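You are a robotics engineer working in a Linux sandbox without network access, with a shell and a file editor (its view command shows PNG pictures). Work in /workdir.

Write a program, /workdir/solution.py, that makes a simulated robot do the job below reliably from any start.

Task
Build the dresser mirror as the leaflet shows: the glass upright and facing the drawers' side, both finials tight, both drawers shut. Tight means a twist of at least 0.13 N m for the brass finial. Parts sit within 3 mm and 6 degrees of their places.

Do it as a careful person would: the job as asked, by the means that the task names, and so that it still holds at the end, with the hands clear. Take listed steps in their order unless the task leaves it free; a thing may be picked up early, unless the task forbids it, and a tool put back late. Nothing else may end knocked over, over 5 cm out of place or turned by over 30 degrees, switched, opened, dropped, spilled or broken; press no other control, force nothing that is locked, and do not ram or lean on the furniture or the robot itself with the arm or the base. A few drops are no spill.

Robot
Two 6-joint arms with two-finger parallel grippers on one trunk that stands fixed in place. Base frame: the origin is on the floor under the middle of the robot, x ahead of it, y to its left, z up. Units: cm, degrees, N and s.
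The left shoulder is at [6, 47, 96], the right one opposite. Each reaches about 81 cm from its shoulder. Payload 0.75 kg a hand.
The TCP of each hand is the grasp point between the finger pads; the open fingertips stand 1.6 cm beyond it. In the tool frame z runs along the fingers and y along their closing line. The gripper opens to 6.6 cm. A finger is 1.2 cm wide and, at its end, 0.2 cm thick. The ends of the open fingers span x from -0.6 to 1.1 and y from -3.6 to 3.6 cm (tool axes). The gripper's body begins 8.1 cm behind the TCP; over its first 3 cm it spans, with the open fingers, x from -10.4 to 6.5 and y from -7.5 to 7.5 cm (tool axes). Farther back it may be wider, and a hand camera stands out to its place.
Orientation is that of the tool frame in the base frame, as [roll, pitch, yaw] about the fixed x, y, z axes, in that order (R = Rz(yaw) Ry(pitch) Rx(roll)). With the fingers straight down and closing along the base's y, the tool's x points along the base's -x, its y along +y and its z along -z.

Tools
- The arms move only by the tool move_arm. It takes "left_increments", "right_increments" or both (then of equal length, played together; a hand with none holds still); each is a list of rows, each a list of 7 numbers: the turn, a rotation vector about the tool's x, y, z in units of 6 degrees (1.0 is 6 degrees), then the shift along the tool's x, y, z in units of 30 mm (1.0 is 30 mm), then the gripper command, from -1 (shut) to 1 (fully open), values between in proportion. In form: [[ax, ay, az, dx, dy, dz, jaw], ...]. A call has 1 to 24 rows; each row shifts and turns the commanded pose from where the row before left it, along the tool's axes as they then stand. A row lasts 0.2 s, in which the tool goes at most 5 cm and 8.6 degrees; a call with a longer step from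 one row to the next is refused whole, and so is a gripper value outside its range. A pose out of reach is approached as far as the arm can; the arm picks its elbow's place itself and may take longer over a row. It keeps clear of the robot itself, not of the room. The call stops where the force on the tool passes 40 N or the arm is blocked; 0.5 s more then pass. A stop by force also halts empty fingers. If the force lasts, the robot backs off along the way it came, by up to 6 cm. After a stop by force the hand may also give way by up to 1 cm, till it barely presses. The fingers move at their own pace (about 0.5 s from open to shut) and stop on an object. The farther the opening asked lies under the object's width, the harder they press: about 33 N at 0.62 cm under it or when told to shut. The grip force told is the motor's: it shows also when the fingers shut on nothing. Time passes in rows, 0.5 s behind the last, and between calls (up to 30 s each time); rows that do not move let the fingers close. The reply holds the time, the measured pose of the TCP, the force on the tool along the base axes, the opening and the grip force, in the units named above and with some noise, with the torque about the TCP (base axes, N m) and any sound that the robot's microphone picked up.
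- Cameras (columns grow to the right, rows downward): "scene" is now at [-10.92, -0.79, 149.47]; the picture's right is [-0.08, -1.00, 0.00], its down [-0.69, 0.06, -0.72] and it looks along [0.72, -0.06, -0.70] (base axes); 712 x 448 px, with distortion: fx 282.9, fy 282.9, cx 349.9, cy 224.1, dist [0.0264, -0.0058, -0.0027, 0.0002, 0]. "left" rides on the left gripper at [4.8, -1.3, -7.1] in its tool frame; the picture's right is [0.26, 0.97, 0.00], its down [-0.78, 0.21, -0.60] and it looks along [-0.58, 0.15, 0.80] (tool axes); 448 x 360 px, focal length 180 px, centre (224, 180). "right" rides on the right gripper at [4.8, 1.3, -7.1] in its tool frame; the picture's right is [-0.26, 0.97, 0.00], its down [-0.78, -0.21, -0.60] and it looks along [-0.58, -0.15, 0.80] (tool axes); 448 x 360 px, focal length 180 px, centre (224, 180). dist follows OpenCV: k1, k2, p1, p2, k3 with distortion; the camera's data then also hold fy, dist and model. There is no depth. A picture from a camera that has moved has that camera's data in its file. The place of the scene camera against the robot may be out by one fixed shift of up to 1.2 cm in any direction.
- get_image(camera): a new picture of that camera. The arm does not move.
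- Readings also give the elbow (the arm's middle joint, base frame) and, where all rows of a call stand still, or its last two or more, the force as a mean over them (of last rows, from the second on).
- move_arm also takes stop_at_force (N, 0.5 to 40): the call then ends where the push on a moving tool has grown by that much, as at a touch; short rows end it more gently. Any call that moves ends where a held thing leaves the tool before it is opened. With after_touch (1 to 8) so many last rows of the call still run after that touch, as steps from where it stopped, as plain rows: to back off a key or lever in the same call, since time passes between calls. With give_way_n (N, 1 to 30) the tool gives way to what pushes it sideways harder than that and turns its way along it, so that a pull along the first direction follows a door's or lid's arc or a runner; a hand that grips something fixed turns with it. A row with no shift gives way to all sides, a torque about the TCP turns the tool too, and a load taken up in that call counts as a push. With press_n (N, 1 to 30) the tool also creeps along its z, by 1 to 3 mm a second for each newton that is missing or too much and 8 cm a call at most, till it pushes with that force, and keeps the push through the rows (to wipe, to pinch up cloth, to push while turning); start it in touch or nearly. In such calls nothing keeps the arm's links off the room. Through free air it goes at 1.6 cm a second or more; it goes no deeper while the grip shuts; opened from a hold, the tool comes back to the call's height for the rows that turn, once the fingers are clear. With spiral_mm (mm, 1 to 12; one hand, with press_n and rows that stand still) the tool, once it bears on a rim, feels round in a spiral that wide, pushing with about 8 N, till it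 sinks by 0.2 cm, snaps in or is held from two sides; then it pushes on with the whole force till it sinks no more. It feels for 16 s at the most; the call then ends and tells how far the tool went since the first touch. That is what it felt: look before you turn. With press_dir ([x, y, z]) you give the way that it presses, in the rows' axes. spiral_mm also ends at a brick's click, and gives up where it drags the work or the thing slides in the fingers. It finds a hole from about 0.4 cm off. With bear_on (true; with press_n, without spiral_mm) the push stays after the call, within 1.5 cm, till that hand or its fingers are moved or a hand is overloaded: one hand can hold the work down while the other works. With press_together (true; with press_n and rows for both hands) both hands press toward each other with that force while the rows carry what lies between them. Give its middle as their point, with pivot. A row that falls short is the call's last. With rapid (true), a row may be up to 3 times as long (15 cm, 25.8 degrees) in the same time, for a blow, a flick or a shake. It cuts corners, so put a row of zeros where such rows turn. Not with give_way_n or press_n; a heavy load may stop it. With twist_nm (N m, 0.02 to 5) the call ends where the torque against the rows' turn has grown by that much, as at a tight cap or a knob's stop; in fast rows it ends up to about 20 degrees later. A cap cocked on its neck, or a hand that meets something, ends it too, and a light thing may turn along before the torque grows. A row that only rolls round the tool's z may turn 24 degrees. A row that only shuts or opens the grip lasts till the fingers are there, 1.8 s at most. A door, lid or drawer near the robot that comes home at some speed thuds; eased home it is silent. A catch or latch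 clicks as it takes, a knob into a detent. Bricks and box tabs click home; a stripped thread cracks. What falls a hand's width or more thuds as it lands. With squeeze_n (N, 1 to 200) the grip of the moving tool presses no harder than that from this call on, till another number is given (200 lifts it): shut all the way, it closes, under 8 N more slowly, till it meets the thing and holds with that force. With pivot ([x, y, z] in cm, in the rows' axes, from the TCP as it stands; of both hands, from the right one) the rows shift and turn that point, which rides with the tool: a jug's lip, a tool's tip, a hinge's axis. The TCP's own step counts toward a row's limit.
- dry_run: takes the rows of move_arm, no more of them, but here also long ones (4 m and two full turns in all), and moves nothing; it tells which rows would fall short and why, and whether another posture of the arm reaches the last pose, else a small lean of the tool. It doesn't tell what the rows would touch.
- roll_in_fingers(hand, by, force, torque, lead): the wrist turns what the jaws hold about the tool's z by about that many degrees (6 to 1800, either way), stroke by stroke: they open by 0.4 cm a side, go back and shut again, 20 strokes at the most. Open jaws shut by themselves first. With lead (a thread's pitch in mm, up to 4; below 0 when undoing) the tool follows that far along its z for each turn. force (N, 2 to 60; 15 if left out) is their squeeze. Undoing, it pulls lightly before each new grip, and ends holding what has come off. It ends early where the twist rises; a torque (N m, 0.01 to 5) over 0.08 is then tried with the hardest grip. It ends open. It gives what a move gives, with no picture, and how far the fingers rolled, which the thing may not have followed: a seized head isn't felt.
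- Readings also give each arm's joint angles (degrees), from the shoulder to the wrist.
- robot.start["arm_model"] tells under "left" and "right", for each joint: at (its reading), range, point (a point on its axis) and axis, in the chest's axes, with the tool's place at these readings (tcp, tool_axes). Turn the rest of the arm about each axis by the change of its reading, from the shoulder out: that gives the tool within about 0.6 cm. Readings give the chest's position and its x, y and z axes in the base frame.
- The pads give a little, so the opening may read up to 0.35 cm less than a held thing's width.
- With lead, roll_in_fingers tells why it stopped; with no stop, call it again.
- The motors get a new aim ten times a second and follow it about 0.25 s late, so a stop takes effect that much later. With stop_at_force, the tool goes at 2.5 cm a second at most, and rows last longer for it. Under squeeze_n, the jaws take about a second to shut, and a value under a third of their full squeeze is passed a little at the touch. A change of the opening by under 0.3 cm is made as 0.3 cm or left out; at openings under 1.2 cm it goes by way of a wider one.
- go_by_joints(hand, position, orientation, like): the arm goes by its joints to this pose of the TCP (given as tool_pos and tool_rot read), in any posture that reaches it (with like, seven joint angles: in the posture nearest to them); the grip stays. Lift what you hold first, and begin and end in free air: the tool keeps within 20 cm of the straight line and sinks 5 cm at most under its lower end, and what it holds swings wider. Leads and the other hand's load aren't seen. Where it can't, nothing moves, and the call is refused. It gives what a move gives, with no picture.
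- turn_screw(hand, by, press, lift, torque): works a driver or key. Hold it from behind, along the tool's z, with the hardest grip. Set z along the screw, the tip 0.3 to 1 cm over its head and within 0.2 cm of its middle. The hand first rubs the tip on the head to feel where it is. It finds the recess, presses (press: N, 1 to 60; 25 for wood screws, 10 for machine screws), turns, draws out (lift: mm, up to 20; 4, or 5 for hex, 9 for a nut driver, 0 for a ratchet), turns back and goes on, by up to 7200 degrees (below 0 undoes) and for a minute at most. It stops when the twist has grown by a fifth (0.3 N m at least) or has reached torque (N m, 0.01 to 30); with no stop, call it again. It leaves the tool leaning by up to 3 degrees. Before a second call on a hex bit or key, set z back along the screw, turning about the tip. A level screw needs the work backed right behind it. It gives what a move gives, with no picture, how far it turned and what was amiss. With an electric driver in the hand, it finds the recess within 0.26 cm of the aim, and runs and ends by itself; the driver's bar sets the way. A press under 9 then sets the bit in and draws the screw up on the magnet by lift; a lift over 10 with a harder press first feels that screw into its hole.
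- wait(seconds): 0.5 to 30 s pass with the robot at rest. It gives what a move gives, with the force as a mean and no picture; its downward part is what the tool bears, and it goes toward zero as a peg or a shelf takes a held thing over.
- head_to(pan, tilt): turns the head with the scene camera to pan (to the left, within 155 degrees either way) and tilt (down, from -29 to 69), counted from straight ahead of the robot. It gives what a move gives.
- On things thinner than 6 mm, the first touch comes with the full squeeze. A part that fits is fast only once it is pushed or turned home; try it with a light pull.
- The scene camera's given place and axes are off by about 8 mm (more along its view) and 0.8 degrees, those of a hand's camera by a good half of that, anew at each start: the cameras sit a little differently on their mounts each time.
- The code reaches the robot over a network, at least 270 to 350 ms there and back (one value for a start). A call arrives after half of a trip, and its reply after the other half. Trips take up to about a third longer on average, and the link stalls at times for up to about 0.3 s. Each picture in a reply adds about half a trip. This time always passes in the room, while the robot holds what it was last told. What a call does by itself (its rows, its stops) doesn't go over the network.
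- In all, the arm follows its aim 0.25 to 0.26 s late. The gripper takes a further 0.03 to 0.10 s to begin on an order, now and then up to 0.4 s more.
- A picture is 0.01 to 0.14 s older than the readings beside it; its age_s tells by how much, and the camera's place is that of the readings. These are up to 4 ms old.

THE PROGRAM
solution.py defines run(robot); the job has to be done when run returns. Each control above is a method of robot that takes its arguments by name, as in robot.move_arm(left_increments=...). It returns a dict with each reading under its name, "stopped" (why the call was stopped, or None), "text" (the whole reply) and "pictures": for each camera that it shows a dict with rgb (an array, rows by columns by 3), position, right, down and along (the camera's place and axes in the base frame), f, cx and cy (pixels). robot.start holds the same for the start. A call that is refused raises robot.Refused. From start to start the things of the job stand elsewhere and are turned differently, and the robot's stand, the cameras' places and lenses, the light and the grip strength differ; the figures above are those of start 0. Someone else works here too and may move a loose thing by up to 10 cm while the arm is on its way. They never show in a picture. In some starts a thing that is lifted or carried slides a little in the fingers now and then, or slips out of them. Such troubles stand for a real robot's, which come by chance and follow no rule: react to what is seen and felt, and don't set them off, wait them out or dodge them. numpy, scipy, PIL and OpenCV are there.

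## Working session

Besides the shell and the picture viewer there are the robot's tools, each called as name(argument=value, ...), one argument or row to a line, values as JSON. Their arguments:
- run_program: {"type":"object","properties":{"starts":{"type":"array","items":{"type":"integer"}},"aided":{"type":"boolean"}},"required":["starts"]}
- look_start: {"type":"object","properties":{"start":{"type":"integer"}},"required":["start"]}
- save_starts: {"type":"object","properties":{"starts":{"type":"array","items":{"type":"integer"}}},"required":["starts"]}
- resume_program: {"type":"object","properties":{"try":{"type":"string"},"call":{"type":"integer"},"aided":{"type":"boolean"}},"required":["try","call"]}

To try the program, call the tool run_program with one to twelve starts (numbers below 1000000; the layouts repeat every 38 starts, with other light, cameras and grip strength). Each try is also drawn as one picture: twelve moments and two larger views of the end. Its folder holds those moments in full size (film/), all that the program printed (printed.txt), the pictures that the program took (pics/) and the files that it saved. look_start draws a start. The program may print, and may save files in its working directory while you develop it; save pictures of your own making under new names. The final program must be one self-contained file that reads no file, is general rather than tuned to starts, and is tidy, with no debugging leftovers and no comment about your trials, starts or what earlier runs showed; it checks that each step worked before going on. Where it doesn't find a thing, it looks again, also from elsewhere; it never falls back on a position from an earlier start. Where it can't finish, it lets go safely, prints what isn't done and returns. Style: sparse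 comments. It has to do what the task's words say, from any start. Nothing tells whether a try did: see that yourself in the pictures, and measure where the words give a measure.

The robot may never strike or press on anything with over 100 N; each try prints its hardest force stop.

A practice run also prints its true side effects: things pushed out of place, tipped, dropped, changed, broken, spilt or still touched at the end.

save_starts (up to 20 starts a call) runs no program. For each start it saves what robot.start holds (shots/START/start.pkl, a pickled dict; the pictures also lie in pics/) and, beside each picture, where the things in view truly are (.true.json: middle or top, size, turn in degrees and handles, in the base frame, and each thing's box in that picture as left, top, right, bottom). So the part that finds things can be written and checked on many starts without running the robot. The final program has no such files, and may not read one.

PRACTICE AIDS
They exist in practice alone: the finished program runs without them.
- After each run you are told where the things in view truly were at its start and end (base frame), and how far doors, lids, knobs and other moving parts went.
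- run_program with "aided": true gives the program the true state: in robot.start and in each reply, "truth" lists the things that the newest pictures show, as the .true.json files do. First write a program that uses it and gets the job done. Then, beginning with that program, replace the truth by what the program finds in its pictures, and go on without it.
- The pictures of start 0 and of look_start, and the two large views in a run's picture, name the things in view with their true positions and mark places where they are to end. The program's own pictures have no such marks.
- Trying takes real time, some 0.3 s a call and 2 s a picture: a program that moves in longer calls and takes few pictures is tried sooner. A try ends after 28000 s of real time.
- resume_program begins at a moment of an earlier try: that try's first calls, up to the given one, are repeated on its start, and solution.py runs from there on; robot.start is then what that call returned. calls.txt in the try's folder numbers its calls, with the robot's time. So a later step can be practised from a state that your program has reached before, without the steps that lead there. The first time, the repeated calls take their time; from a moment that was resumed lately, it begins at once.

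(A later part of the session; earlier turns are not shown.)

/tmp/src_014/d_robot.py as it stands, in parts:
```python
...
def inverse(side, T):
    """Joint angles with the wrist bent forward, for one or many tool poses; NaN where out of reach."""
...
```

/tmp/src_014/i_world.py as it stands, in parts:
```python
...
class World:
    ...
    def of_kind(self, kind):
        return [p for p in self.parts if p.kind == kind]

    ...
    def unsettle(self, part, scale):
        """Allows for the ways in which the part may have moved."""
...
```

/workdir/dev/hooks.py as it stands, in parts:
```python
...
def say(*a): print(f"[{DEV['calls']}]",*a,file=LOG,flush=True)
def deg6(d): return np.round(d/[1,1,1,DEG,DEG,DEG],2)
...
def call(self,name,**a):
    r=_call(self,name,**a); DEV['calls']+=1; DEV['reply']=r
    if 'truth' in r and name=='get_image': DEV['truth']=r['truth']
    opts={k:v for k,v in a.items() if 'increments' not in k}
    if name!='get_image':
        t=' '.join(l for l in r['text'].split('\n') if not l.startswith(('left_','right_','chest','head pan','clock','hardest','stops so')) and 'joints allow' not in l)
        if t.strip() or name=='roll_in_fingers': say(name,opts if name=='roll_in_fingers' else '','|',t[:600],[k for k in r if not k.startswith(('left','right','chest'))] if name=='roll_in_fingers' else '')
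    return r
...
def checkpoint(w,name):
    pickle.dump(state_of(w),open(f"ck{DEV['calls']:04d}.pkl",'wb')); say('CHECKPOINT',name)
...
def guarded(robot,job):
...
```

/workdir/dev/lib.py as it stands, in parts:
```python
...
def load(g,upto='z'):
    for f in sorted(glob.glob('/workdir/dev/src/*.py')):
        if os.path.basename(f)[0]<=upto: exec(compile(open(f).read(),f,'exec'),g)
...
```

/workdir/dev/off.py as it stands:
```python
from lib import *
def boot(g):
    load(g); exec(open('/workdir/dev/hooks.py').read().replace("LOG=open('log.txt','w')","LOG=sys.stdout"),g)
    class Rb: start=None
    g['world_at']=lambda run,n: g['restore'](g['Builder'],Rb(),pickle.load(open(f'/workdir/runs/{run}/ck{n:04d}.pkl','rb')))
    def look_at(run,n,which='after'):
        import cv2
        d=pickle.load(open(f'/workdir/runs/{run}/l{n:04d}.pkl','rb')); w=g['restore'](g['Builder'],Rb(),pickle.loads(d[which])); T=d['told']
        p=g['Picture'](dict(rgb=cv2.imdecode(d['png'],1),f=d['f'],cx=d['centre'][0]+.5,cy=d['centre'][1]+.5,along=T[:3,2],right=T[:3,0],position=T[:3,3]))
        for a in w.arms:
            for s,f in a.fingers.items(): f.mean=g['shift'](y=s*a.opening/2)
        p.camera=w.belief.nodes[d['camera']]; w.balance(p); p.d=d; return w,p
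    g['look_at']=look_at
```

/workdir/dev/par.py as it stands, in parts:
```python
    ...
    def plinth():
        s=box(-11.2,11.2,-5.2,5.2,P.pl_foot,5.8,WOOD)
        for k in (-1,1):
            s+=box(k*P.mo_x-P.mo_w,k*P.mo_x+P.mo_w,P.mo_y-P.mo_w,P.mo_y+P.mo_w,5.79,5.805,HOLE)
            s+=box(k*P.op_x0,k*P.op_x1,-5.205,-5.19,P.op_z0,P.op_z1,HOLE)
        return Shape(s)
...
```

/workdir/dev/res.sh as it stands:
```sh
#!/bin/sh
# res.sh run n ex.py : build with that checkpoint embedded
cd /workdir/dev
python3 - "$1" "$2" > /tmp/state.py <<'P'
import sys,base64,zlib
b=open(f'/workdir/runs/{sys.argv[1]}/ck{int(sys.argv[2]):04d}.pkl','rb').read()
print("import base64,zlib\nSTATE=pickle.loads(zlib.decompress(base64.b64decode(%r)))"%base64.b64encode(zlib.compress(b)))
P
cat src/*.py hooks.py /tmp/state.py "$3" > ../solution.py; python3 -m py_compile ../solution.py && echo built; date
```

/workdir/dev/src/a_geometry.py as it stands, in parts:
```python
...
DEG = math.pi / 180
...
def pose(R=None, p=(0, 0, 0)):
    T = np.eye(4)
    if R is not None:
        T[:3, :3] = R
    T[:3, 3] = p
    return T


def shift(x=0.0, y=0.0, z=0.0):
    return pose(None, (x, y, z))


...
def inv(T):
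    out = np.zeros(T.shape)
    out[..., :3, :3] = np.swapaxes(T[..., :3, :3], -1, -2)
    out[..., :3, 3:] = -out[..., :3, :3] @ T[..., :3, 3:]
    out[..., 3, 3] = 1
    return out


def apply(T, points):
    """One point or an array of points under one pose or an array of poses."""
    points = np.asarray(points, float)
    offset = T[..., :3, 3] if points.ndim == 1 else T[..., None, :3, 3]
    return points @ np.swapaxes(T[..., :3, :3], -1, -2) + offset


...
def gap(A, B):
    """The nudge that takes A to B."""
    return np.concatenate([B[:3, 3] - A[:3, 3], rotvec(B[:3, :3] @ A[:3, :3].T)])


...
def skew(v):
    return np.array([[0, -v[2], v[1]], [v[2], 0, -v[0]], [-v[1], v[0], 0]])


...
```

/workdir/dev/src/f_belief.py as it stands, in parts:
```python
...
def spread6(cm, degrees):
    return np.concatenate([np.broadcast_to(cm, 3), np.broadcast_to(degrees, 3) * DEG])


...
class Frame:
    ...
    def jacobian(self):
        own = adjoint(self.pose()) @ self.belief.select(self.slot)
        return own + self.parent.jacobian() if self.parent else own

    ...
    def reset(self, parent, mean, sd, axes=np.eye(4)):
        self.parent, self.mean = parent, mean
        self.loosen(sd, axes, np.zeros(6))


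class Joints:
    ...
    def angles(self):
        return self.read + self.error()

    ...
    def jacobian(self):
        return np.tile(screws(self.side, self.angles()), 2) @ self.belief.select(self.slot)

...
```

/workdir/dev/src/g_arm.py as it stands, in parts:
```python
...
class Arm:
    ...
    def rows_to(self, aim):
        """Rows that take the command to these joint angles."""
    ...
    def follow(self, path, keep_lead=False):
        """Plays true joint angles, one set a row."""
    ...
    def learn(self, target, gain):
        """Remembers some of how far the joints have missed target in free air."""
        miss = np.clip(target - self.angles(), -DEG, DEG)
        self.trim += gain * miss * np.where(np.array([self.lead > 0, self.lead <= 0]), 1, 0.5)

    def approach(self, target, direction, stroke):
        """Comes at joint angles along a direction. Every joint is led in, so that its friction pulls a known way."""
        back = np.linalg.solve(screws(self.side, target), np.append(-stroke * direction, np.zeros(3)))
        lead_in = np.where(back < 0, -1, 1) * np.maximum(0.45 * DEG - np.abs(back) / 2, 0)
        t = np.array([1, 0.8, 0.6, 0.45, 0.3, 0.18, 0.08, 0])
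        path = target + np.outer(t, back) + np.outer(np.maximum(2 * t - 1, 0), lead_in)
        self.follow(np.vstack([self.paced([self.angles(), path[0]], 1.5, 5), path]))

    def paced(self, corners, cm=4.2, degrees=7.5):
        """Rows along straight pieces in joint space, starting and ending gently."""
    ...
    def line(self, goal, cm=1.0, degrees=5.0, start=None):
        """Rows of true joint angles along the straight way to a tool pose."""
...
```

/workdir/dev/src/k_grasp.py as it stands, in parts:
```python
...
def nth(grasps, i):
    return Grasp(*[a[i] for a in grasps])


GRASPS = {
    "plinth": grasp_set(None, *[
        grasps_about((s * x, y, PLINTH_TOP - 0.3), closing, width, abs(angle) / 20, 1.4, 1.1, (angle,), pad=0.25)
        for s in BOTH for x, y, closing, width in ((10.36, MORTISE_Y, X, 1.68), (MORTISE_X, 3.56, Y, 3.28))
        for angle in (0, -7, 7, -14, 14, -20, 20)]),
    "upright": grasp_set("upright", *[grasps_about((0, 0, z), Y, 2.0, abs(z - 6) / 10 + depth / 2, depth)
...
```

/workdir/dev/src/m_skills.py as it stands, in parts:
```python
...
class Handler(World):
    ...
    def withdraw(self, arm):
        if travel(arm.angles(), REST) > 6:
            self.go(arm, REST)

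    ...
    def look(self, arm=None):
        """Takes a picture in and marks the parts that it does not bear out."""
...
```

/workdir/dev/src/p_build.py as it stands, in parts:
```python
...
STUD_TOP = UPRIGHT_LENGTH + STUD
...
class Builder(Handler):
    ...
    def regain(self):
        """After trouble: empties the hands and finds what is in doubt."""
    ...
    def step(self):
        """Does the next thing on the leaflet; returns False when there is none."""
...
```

View /tmp/m.png

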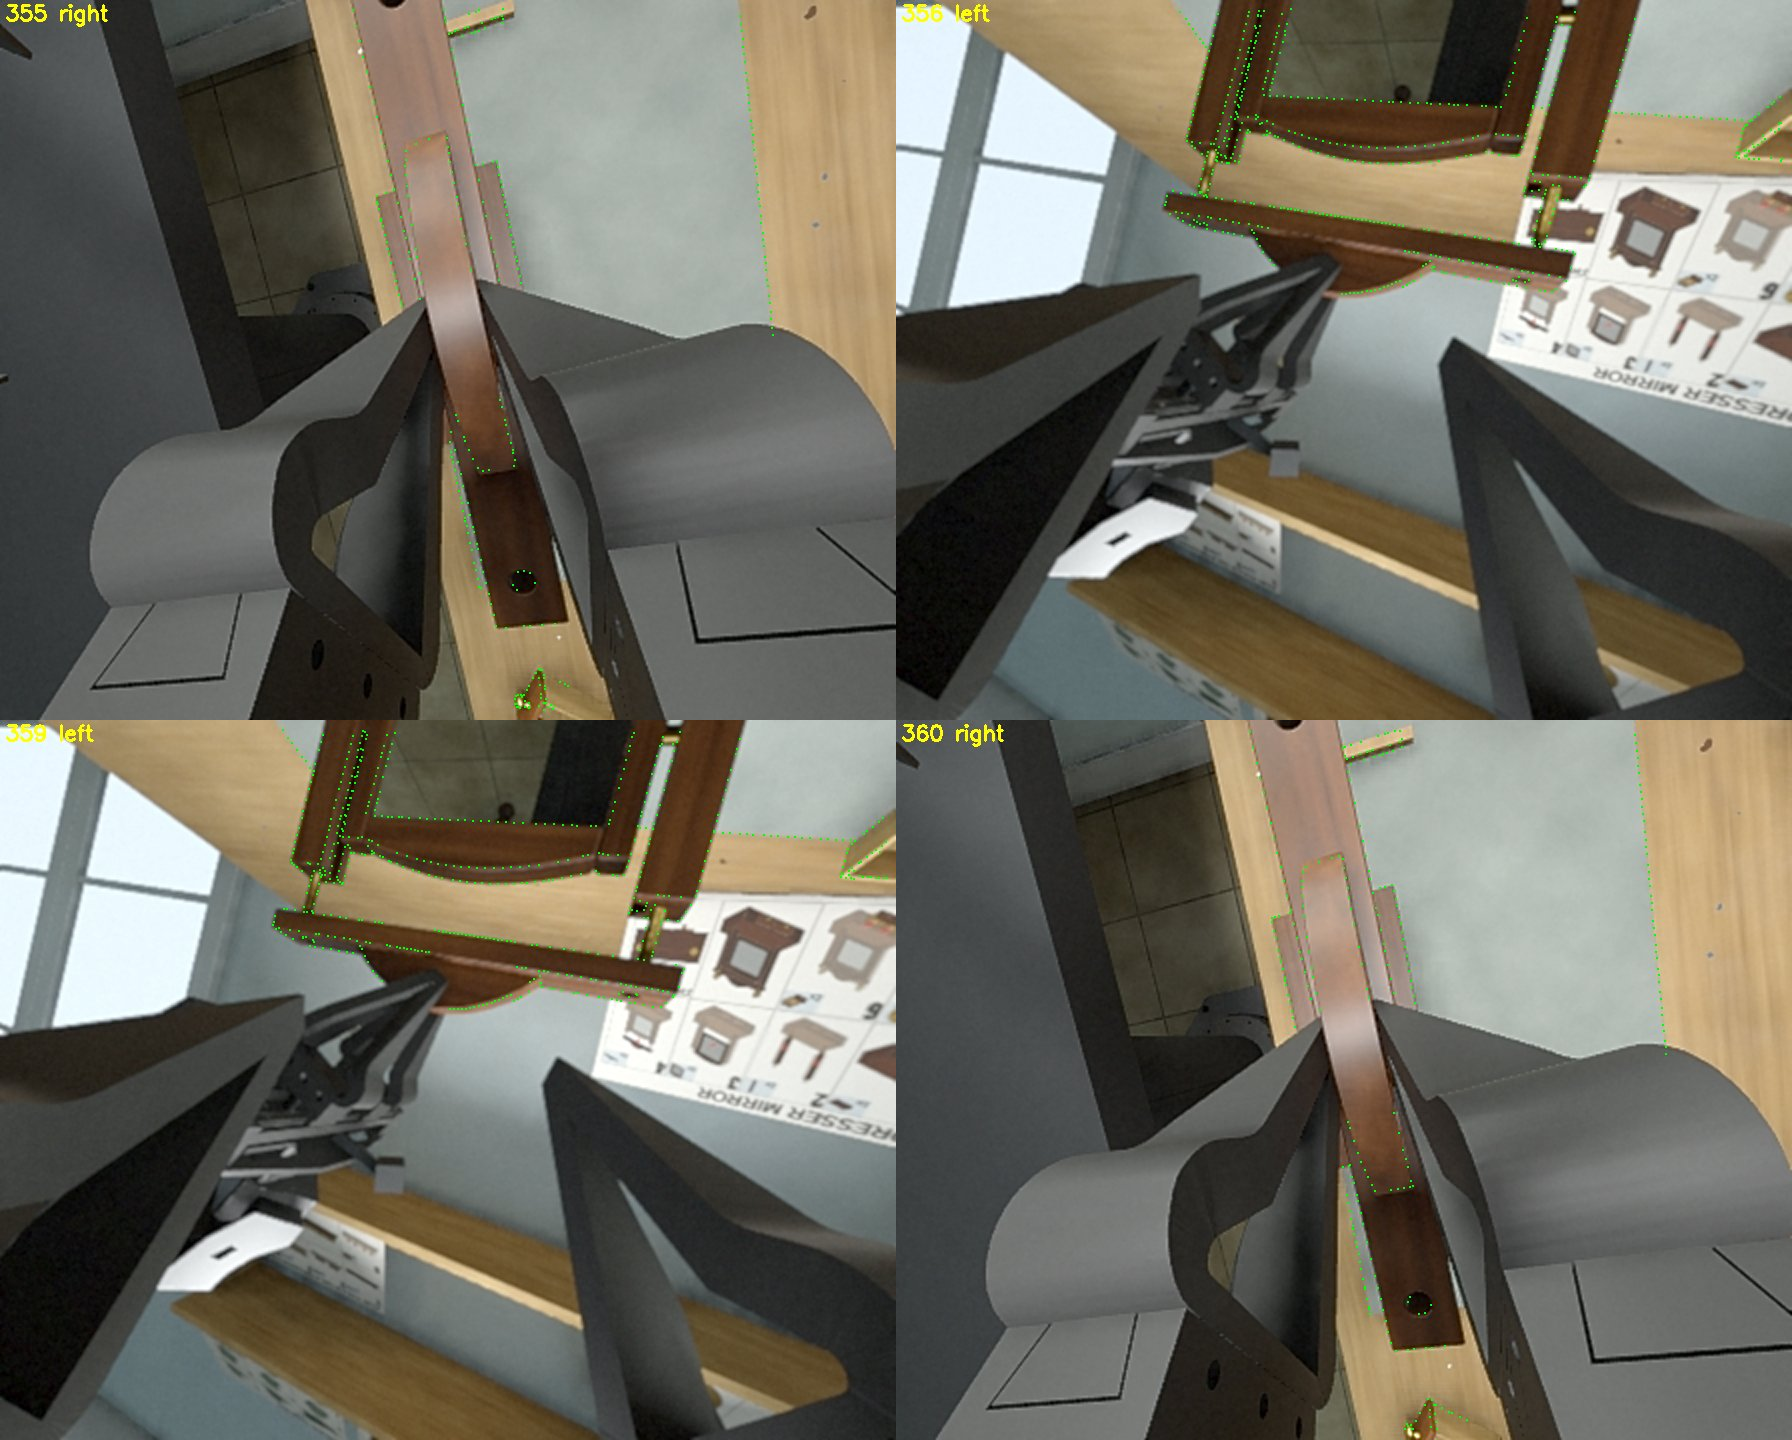

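```bash
cd /workdir/dev; cat lib.py; cat > /tmp/t20.py <<'E'
import sys; sys.path.insert(0,'/workdir/dev')
from off import *
boot(globals())
import glob
for run,ns in (('016_start26',[150,200,250,280,300,316,319,329,356,359,381,420,460]),('016_start1',[112,183,200,219,235,240,251,270,304])):
    fs=sorted(int(f[-8:-4]) for f in glob.glob(f'/workdir/runs/{run}/l0*.pkl'))
    for n in ns:
        n=min(fs,key=lambda k:abs(k-n))
        w,p=look_at(run,n)
        P=w.plinth.pose(); out=[]
        for u in w.of_kind('upright'):
            if u.fitted:
                top=apply(inv(P)@u.pose(),(0,0,STUD_TOP)); J=(u.jacobian()-w.plinth.jacobian()); pt=apply(u.pose(),(0,0,STUD_TOP))
                G=P[:3,:3].T@np.hstack([np.eye(3),-skew(pt)])@J
                out.append((np.round(top,2),np.round(np.sqrt(np.diag(G@w.belief.P@G.T)),2),deg6(gap(u.seat,u.mean))[3:]))
        print(run,n,*[f"{a} sd{b} r{c}" for a,b,c in out])
E
OMP_NUM_THREADS=1 python3 /tmp/t20.py; grep -n "TROUBLE\|CHECKPOINT step" ../runs/016_start26/log.txt
```

```text
import sys,glob,pickle,json,time,os
import numpy as np
np.set_printoptions(precision=2,suppress=True,linewidth=200)
def load(g,upto='z'):
    for f in sorted(glob.glob('/workdir/dev/src/*.py')):
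        if os.path.basename(f)[0]<=upto: exec(compile(open(f).read(),f,'exec'),g)
def tile(ims,cols,out='/tmp/m.png'):
    import cv2
    H=max(i.shape[0] for i in ims); W=max(i.shape[1] for i in ims)
    ims=[cv2.copyMakeBorder(i,0,H-i.shape[0],0,W-i.shape[1],0) for i in ims]
    while len(ims)%cols: ims.append(np.zeros_like(ims[0]))
    cv2.imwrite(out,np.vstack([np.hstack(ims[i:i+cols]) for i in range(0,len(ims),cols)]))
def alltruth(s):
    out={}
    for c in ('scene','left','right'):
        for t in json.load(open(f'/workdir/shots/{s}/pics/000_{c}.true.json'))['things']: out[t['name'],tuple(t['centre'])]=t
    return list(out.values())
016_start26 151 [-8.98  1.22 24.82] sd[0.12 0.06 0.05] r[0.07 0.15 0.44]
016_start26 200 [-8.82  1.35 24.8 ] sd[0.04 0.05 0.02] r[-0.25  0.36 -2.6 ]
016_start26 249 [-8.83  1.36 24.8 ] sd[0.04 0.04 0.02] r[-0.28  0.31 -2.79]
016_start26 280 [-8.83  1.35 24.8 ] sd[0.03 0.03 0.01] r[-0.22  0.32 -2.7 ] [ 8.87  1.32 24.73] sd[0.07 0.04 0.03] r[-0.28  0.19  0.49]
016_start26 301 [-9.21  1.34 24.78] sd[0.21 0.07 0.17] r[-0.32 -0.98 -1.89] [ 8.89  1.26 24.67] sd[0.05 0.06 0.08] r[-0.08  0.24  0.21]
016_start26 316 [-8.67  1.88 24.48] sd[0.06 0.2  0.09] r[-1.9   0.22  1.56] [ 8.92  1.26 24.7 ] sd[0.04 0.04 0.05] r[-0.03  0.32  0.67]
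016_start26 319 [-8.76  1.93 24.45] sd[0.05 0.13 0.06] r[-1.92 -0.11  1.22] [ 8.96  1.27 24.71] sd[0.04 0.04 0.04] r[-0.03  0.4   1.  ]
016_start26 329 [-8.8   1.84 24.47] sd[0.04 0.09 0.05] r[-1.48 -0.26  1.5 ] [ 9.27  1.59 24.62] sd[0.2  0.22 0.11] r[-0.68  1.52  4.49]
016_start26 356 [-8.84  1.74 24.49] sd[0.03 0.06 0.03] r[-1.   -0.13  1.82] [ 9.53  1.93 24.47] sd[0.09 0.1  0.05] r[-1.51  2.42  4.52]
016_start26 359 [-8.84  1.74 24.49] sd[0.03 0.06 0.03] r[-0.95 -0.12  1.84] [ 9.55  1.96 24.46] sd[0.08 0.09 0.05] r[-1.6   2.48  4.49]
016_start26 381 [-8.86  1.69 24.49] sd[0.03 0.05 0.03] r[-0.73 -0.05  1.92] [ 9.59  2.02 24.42] sd[0.07 0.07 0.04] r[-1.75  2.64  4.34]
016_start26 420 [-8.87  1.66 24.48] sd[0.03 0.04 0.02] r[-0.59 -0.02  2.12] [ 9.64  2.08 24.37] sd[0.06 0.06 0.03] r[-1.9   2.76  4.16]
016_start26 459 [-8.89  1.61 24.49] sd[0.03 0.04 0.02] r[-0.44 -0.01  2.12] [ 9.68  2.13 24.33] sd[0.05 0.05 0.03] r[-2.09  2.9   3.9 ]
016_start1 112 [-8.9   1.26 24.66] sd[0.14 0.07 0.04] r[-0.03  0.63  0.35]
016_start1 183 [-8.9   1.25 24.72] sd[0.2  0.06 0.03] r[-0.08  0.05 -1.69] [ 8.96  1.23 24.68] sd[0.15 0.06 0.05] r[0.01 0.09 0.3 ]
016_start1 199 [-8.69  1.21 24.72] sd[0.06 0.04 0.03] r[ 0.02  0.71 -1.55] [ 9.    1.23 24.68] sd[0.08 0.04 0.03] r[-0.03  0.23  0.11]
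016_start1 219 [-9.03  1.23 24.72] sd[0.11 0.05 0.08] r[-0.07 -0.31 -1.7 ] [ 8.77  1.21 24.62] sd[0.06 0.06 0.07] r[ 0.   -0.36  0.62]
016_start1 235 [-8.78  1.28 24.73] sd[0.06 0.13 0.06] r[-0.26  0.34 -0.49] [ 8.77  1.22 24.66] sd[0.05 0.04 0.04] r[ 0.02 -0.29  1.25]
016_start1 240 [-8.77  1.3  24.74] sd[0.04 0.06 0.04] r[-0.36  0.32 -0.05] [ 8.78  1.25 24.67] sd[0.04 0.04 0.03] r[-0.07 -0.24  1.53]
016_start1 251 [-8.77  1.35 24.75] sd[0.03 0.04 0.03] r[-0.5   0.3   0.56] [ 8.72  1.47 24.69] sd[0.06 0.05 0.05] r[-0.76 -0.36  2.24]
016_start1 270 [-8.77  1.35 24.75] sd[0.03 0.04 0.03] r[-0.51  0.31  0.73] [ 8.72  1.46 24.68] sd[0.05 0.04 0.04] r[-0.73 -0.32  2.18]
016_start1 304 [-8.79  1.35 24.75] sd[0.03 0.03 0.02] r[-0.53  0.26  0.74] [ 8.66  1.3  24.65] sd[0.05 0.04 0.04] r[-0.19 -0.44  1.41]
17:[13] CHECKPOINT step
178:[152] CHECKPOINT step
285:[227] TROUBLE the upright does not go into its place
293:[236] CHECKPOINT step
335:[268] CHECKPOINT step
379:[302] CHECKPOINT step
502:[381] TROUBLE the rail does not go into its place
510:[389] CHECKPOINT step
617:[462] TROUBLE the rail does not go into its place
625:[471] CHECKPOINT step
637:[480] TROUBLE the right arm was stopped in row 6 (right hand): the held thing left the tool
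```

```bash
cd /workdir/dev; cat > /tmp/t21.py <<'E'
import sys; sys.path.insert(0,'/workdir/dev')
from lib import *
for run in ('016_start26','016_start1'):
    last=None
    for f in sorted(glob.glob(f'/workdir/runs/{run}/l0*.pkl')):
        d=pickle.load(open(f,'rb')); tr=d['truth']
        us=[t for t in tr if t['name'].endswith('upright') and t['centre'][2]>85 and t['centre'][2]<89.5]; pl=[t for t in tr if t['name'].endswith('plinth')]
        if len(us)==2 and pl:
            a=np.radians(pl[0]['yaw']); R=np.array([[np.cos(a),np.sin(a)],[-np.sin(a),np.cos(a)]])
            s=str(sorted([(np.round(R@(np.array(u['centre'][:2])-pl[0]['centre'][:2]),2).tolist(),u['centre'][2],u['tilt'],u['yaw'],u.get('size')) for u in us]))+str(pl[0]['yaw'])
            if s!=last: print(run,f[-8:-4],s)
            last=s
print(us[0])
E
python3 /tmp/t21.py
```

```text
016_start26 0262 [([-8.78, 1.25], 89.1, 0, -89.0, [2.2, 2.0, 20.9]), ([8.92, 1.24], 89.2, 0, 91.0, [2.2, 2.0, 20.9])]-89.0
016_start26 0267 [([-8.78, 1.25], 89.1, 0, -89.0, [2.2, 2.0, 20.9]), ([8.82, 1.25], 89.1, 0, 91.0, [2.2, 2.0, 20.9])]-89.0
016_start26 0293 [([-8.78, 1.25], 89.2, 0, -89.0, [2.2, 2.0, 20.9]), ([8.82, 1.25], 89.1, 0, 91.0, [2.2, 2.0, 20.9])]-89.0
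016_start26 0296 [([-8.87, 1.56], 89.2, 2, -89.0, [2.2, 2.0, 20.9]), ([8.82, 1.35], 89.2, 1, 91.0, [2.2, 2.0, 20.9])]-89.0
016_start26 0297 [([-8.97, 1.56], 89.2, 2, -89.0, [2.2, 2.0, 20.9]), ([8.82, 1.35], 89.2, 1, 90.0, [2.2, 2.0, 20.9])]-89.0
016_start26 0301 [([-8.78, 1.25], 89.2, 0, -89.0, [2.2, 2.0, 20.9]), ([8.82, 1.25], 89.2, 0, 90.0, [2.2, 2.0, 20.9])]-89.0
016_start26 0312 [([-8.78, 1.25], 89.2, 0, -89.0, [2.2, 2.0, 20.9]), ([8.82, 1.25], 89.1, 0, 90.0, [2.2, 2.0, 20.9])]-89.0
016_start26 0325 [([-8.88, 1.26], 89.2, 0, -89.0, [2.2, 2.0, 20.9]), ([8.82, 1.25], 89.2, 0, 90.0, [2.2, 2.0, 20.9])]-89.0
016_start26 0328 [([-8.78, 1.25], 89.1, 0, -89.0, [2.2, 2.0, 20.9]), ([8.82, 1.25], 89.1, 0, 90.0, [2.2, 2.0, 20.9])]-89.0
016_start26 0349 [([-8.78, 1.25], 89.2, 0, -89.0, [2.2, 2.0, 20.9]), ([8.82, 1.25], 89.1, 0, 90.0, [2.2, 2.0, 20.9])]-89.0
016_start26 0350 [([-8.78, 1.25], 89.1, 0, -89.0, [2.2, 2.0, 20.9]), ([8.82, 1.25], 89.1, 0, 90.0, [2.2, 2.0, 20.9])]-89.0
016_start26 0359 [([-8.78, 1.25], 89.2, 0, -89.0, [2.2, 2.0, 20.9]), ([8.82, 1.25], 89.2, 0, 90.0, [2.2, 2.0, 20.9])]-89.0
016_start26 0360 [([-8.78, 1.25], 89.1, 0, -89.0, [2.2, 2.0, 20.9]), ([8.82, 1.25], 89.2, 0, 90.0, [2.2, 2.0, 20.9])]-89.0
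016_start26 0362 [([-8.78, 1.25], 89.1, 0, -89.0, [2.2, 2.0, 20.9]), ([8.82, 1.25], 89.1, 0, 90.0, [2.2, 2.0, 20.9])]-89.0
016_start26 0371 [([-8.78, 1.25], 89.2, 0, -89.0, [2.2, 2.0, 20.9]), ([8.82, 1.25], 89.1, 0, 90.0, [2.2, 2.0, 20.9])]-89.0
016_start26 0374 [([-8.78, 1.25], 89.1, 0, -89.0, [2.2, 2.0, 20.9]), ([8.82, 1.25], 89.1, 0, 90.0, [2.2, 2.0, 20.9])]-89.0
016_start26 0380 [([-8.78, 1.25], 89.2, 0, -89.0, [2.2, 2.0, 20.9]), ([8.82, 1.25], 89.1, 0, 90.0, [2.2, 2.0, 20.9])]-89.0
016_start26 0381 [([-8.78, 1.25], 89.2, 0, -89.0, [2.2, 2.0, 20.9]), ([8.82, 1.25], 89.2, 0, 90.0, [2.2, 2.0, 20.9])]-89.0
016_start26 0383 [([-8.78, 1.25], 89.1, 0, -89.0, [2.2, 2.0, 20.9]), ([8.82, 1.25], 89.1, 0, 90.0, [2.2, 2.0, 20.9])]-89.0
016_start26 0414 [([-8.78, 1.25], 89.1, 0, -89.0, [2.2, 2.0, 20.9]), ([8.82, 1.25], 89.2, 0, 90.0, [2.2, 2.0, 20.9])]-89.0
016_start26 0415 [([-8.78, 1.25], 89.2, 0, -89.0, [2.2, 2.0, 20.9]), ([8.82, 1.25], 89.2, 0, 90.0, [2.2, 2.0, 20.9])]-89.0
016_start26 0417 [([-8.78, 1.25], 89.1, 0, -89.0, [2.2, 2.0, 20.9]), ([8.82, 1.25], 89.1, 0, 90.0, [2.2, 2.0, 20.9])]-89.0
016_start26 0433 [([-8.78, 1.25], 89.2, 0, -89.0, [2.2, 2.0, 20.9]), ([8.82, 1.25], 89.1, 0, 90.0, [2.2, 2.0, 20.9])]-89.0
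016_start26 0434 [([-8.78, 1.25], 89.2, 0, -89.0, [2.2, 2.0, 20.9]), ([8.82, 1.25], 89.2, 0, 90.0, [2.2, 2.0, 20.9])]-89.0
016_start26 0436 [([-8.78, 1.25], 89.1, 0, -89.0, [2.2, 2.0, 20.9]), ([8.82, 1.25], 89.1, 0, 90.0, [2.2, 2.0, 20.9])]-89.0
016_start26 0443 [([-8.78, 1.25], 89.1, 0, -89.0, [2.2, 2.0, 20.9]), ([8.82, 1.25], 89.2, 0, 90.0, [2.2, 2.0, 20.9])]-89.0
016_start26 0445 [([-8.78, 1.25], 89.1, 0, -89.0, [2.2, 2.0, 20.9]), ([8.82, 1.25], 89.1, 0, 90.0, [2.2, 2.0, 20.9])]-89.0
016_start1 0178 [([-8.82, 1.25], 89.1, 0, -91.0, [2.2, 2.0, 20.9]), ([8.88, 1.16], 89.2, 1, 91.0, [2.2, 2.0, 20.9])]-91.0
016_start1 0183 [([-8.82, 1.25], 89.1, 0, -91.0, [2.2, 2.0, 20.9]), ([8.78, 1.15], 89.1, 0, 91.0, [2.2, 2.0, 20.9])]-91.0
016_start1 0211 [([-8.82, 1.15], 89.2, 0, -91.0, [2.2, 2.0, 20.9]), ([8.78, 1.15], 89.1, 0, 91.0, [2.2, 2.0, 20.9])]-91.0
016_start1 0212 [([-8.82, 1.15], 89.2, 0, -91.0, [2.2, 2.0, 20.9]), ([8.78, 1.15], 89.2, 0, 91.0, [2.2, 2.0, 20.9])]-91.0
016_start1 0214 [([-8.92, 1.14], 89.2, 0, -91.0, [2.2, 2.0, 20.9]), ([8.68, 1.15], 89.2, 1, 90.0, [2.2, 2.0, 20.9])]-91.0
016_start1 0219 [([-8.82, 1.15], 89.1, 0, -91.0, [2.2, 2.0, 20.9]), ([8.68, 1.15], 89.2, 0, 90.0, [2.2, 2.0, 20.9])]-91.0
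016_start1 0230 [([-8.82, 1.15], 89.2, 0, -91.0, [2.2, 2.0, 20.9]), ([8.78, 1.15], 89.2, 0, 90.0, [2.2, 2.0, 20.9])]-91.0
016_start1 0243 [([-8.82, 1.15], 89.1, 0, -91.0, [2.2, 2.0, 20.9]), ([8.78, 1.15], 89.2, 0, 90.0, [2.2, 2.0, 20.9])]-91.0
016_start1 0246 [([-8.92, 1.24], 89.2, 1, -91.0, [2.2, 2.0, 20.9]), ([8.68, 1.15], 89.2, 1, 90.0, [2.2, 2.0, 20.9])]-91.0
016_start1 0251 [([-8.82, 1.25], 89.1, 0, -91.0, [2.2, 2.0, 20.9]), ([8.78, 1.15], 89.2, 0, 90.0, [2.2, 2.0, 20.9])]-91.0
016_start1 0295 [([-8.82, 1.25], 89.1, 0, -91.0, [2.2, 2.0, 20.9]), ([8.68, 1.15], 89.2, 0, 90.0, [2.2, 2.0, 20.9])]-91.0
016_start1 0303 [([-8.82, 1.25], 89.2, 0, -91.0, [2.2, 2.0, 20.9]), ([8.78, 1.15], 89.1, 0, 90.0, [2.2, 2.0, 20.9])]-91.0
016_start1 0313 [([-8.82, 1.15], 89.2, 0, -91.0, [2.2, 2.0, 20.9]), ([8.78, 1.15], 89.1, 0, 88.0, [2.2, 2.0, 20.9])]-91.0
016_start1 0316 [([-8.81, 0.65], 89.2, 3, -91.0, [2.2, 2.0, 20.9]), ([8.78, 1.25], 89.2, 0, 89.0, [2.2, 2.0, 20.9])]-91.0
016_start1 0317 [([-8.81, 0.65], 89.2, 3, -91.0, [2.2, 2.0, 20.9]), ([8.78, 1.25], 89.2, 1, 89.0, [2.2, 2.0, 20.9])]-91.0
016_start1 0319 [([-8.82, 1.25], 89.1, 0, -91.0, [2.2, 2.0, 20.9]), ([8.78, 1.15], 89.1, 0, 88.0, [2.2, 2.0, 20.9])]-91.0
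{'name': 'mirror upright', 'centre': [40.0, 8.7, 89.1], 'size': [2.2, 2.0, 20.9], 'yaw': -91.0, 'tilt': 0, 'foot_top_z': [78.7, 99.6]}
```

```bash
cd /workdir/dev; cat > ex12.py <<'E'
def job(w):
    part=[p for p in w.of_kind('finial') if p.fitted][0]; arm=w.arms[1]
    for u in w.of_kind('upright'): u.reset(w.plinth,u.seat,spread6(0.04,(.15,.15,1.5)))
    grasp=nth(GRASPS['finial'],0)
    def tool(a,back=0):
        T=pose(None,part.pose()[:3,3])@grasp.pick
        q=inverse(arm.side,T@shift(z=-back)); q[5]=-arm.side*a; return q
    def tell(tag):
        r=DEV['reply']; say(tag,'q6 %.1f'%(arm.angles()[5]/DEG),'at',arm.pose()[:3,3],'M',r['right_moment'],'F',arm.force,'w',arm.opening,arm.squeeze,[(t['centre'],t['yaw']) for t in r.get('truth',[]) if 'finial' in t['name'] and t['centre'][2]>95 or 'plinth' in t['name']])
    arm.jaw=4.6
    arm.follow(arm.line(arm.pose()@shift(z=-2.5)))
    hits=0
    for stroke in range(9):
        arm.follow(arm.paced([arm.angles(),tool(-150*DEG,2.5)]))
        w.unsettle(part,1); w.look(arm); say('finial',deg6(gap(part.seat,part.mean)))
        q=tool(-150*DEG)
        for k in range(2): arm.approach(q,-Z,1.6); arm.learn(q,.6)
        tell('open')
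        arm.jaw=0; sq=(12,12,20,33,200,200)[min(hits,5)]
        w.call('move_arm',right_increments=arm.rows_to(arm.aim)*6,squeeze_n=sq); tell('shut %d'%sq)
        n=0
        for a in range(-120,151,30):
            q2=q.copy(); q2[5]=a*DEG
            arm.follow(np.linspace(arm.angles()*[0,0,0,0,0,1]+q*[1,1,1,1,1,0],q2,5)[1:],True); tell('roll')
            if abs(DEV['reply']['right_moment'][2])>.14: n+=1
            if n>=3: break
        hits+=n>=2
        arm.jaw=4.6; w.call('move_arm',right_increments=arm.rows_to(arm.aim)*4); tell('opened')
        arm.adrift=True
        arm.follow(arm.line(arm.pose()@shift(z=-2.5)))
        if hits>=5: break
    w.call('move_arm',right_increments=arm.rows_to(arm.aim)*1,squeeze_n=200)
    for p in w.of_kind('finial'): p.done=True
    for k in range(2):
        checkpoint(w,'drawer')
        try: w.step()
        except Trouble as e: say('TROUBLE',e); w.regain()
    for a in w.arms: w.withdraw(a)
    w.look()
def run(robot): guarded(robot,job)
E
./res.sh 016_start1 311 ex12.py
```

```text
built
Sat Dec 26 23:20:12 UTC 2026
```

resume_program(
  try="016_start1",
  call=311,
  aided=true,
)

```text
start 1: the program ran to its end; ended at 1022 s after 149 calls; force stops 0; side effects: mr finial1 is still touched; picture: runs/017_start1/film.png
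truly, at the start (base frame, cm): mirror plinth middle [52.0, 0.0, 77.8], turned -90.0 degrees; mirror upright middle [36.5, 24.5, 76.8], turned -56.0 degrees; trinket drawer middle [53.8, 20.7, 76.7], turned 23.0 degrees; mirror upright middle [42.5, 24.5, 76.8], turned -56.0 degrees; trinket drawer middle [37.1, -10.8, 76.7], turned -154.0 degrees; framed mirror middle [58.5, -25.0, 82.0], turned -90.0 degrees; crest rail middle [46.6, -33.6, 76.7], turned -79.0 degrees; brass finial middle [34.4, -25.9, 76.1], turned -110.0 degrees; brass finial middle [35.9, -31.4, 76.1], turned 179.0 degrees; mirror project board middle [47.0, 0.0, 75.2], turned -90.0 degrees
truly, at the end (base frame, cm): mirror plinth middle [38.6, -0.1, 77.8], turned -91.0 degrees; mirror upright middle [39.8, 8.2, 89.2], turned -91.0 degrees; trinket drawer middle [53.8, 20.7, 76.7], turned 23.0 degrees; mirror upright middle [39.7, -9.4, 89.2], turned 88.0 degrees; trinket drawer middle [41.9, -50.5, 75.8], turned -128.0 degrees; framed mirror middle [39.8, -0.6, 89.5], turned -90.0 degrees; crest rail middle [39.7, -1.2, 99.5], turned -89.0 degrees; brass finial middle [28.3, -27.4, 75.2], turned -49.0 degrees; brass finial middle [39.9, -10.0, 100.3], turned -100.0 degrees; mirror project board middle [47.0, 0.0, 75.2], turned -90.0 degrees
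lution.py", line 807, in follow
    raise Trouble(f"the {self.name} arm was {stopped.split(';')[0]}")
<run_path>.Trouble: the right arm was stopped in row 5 (right hand): the held thing left the tool
```

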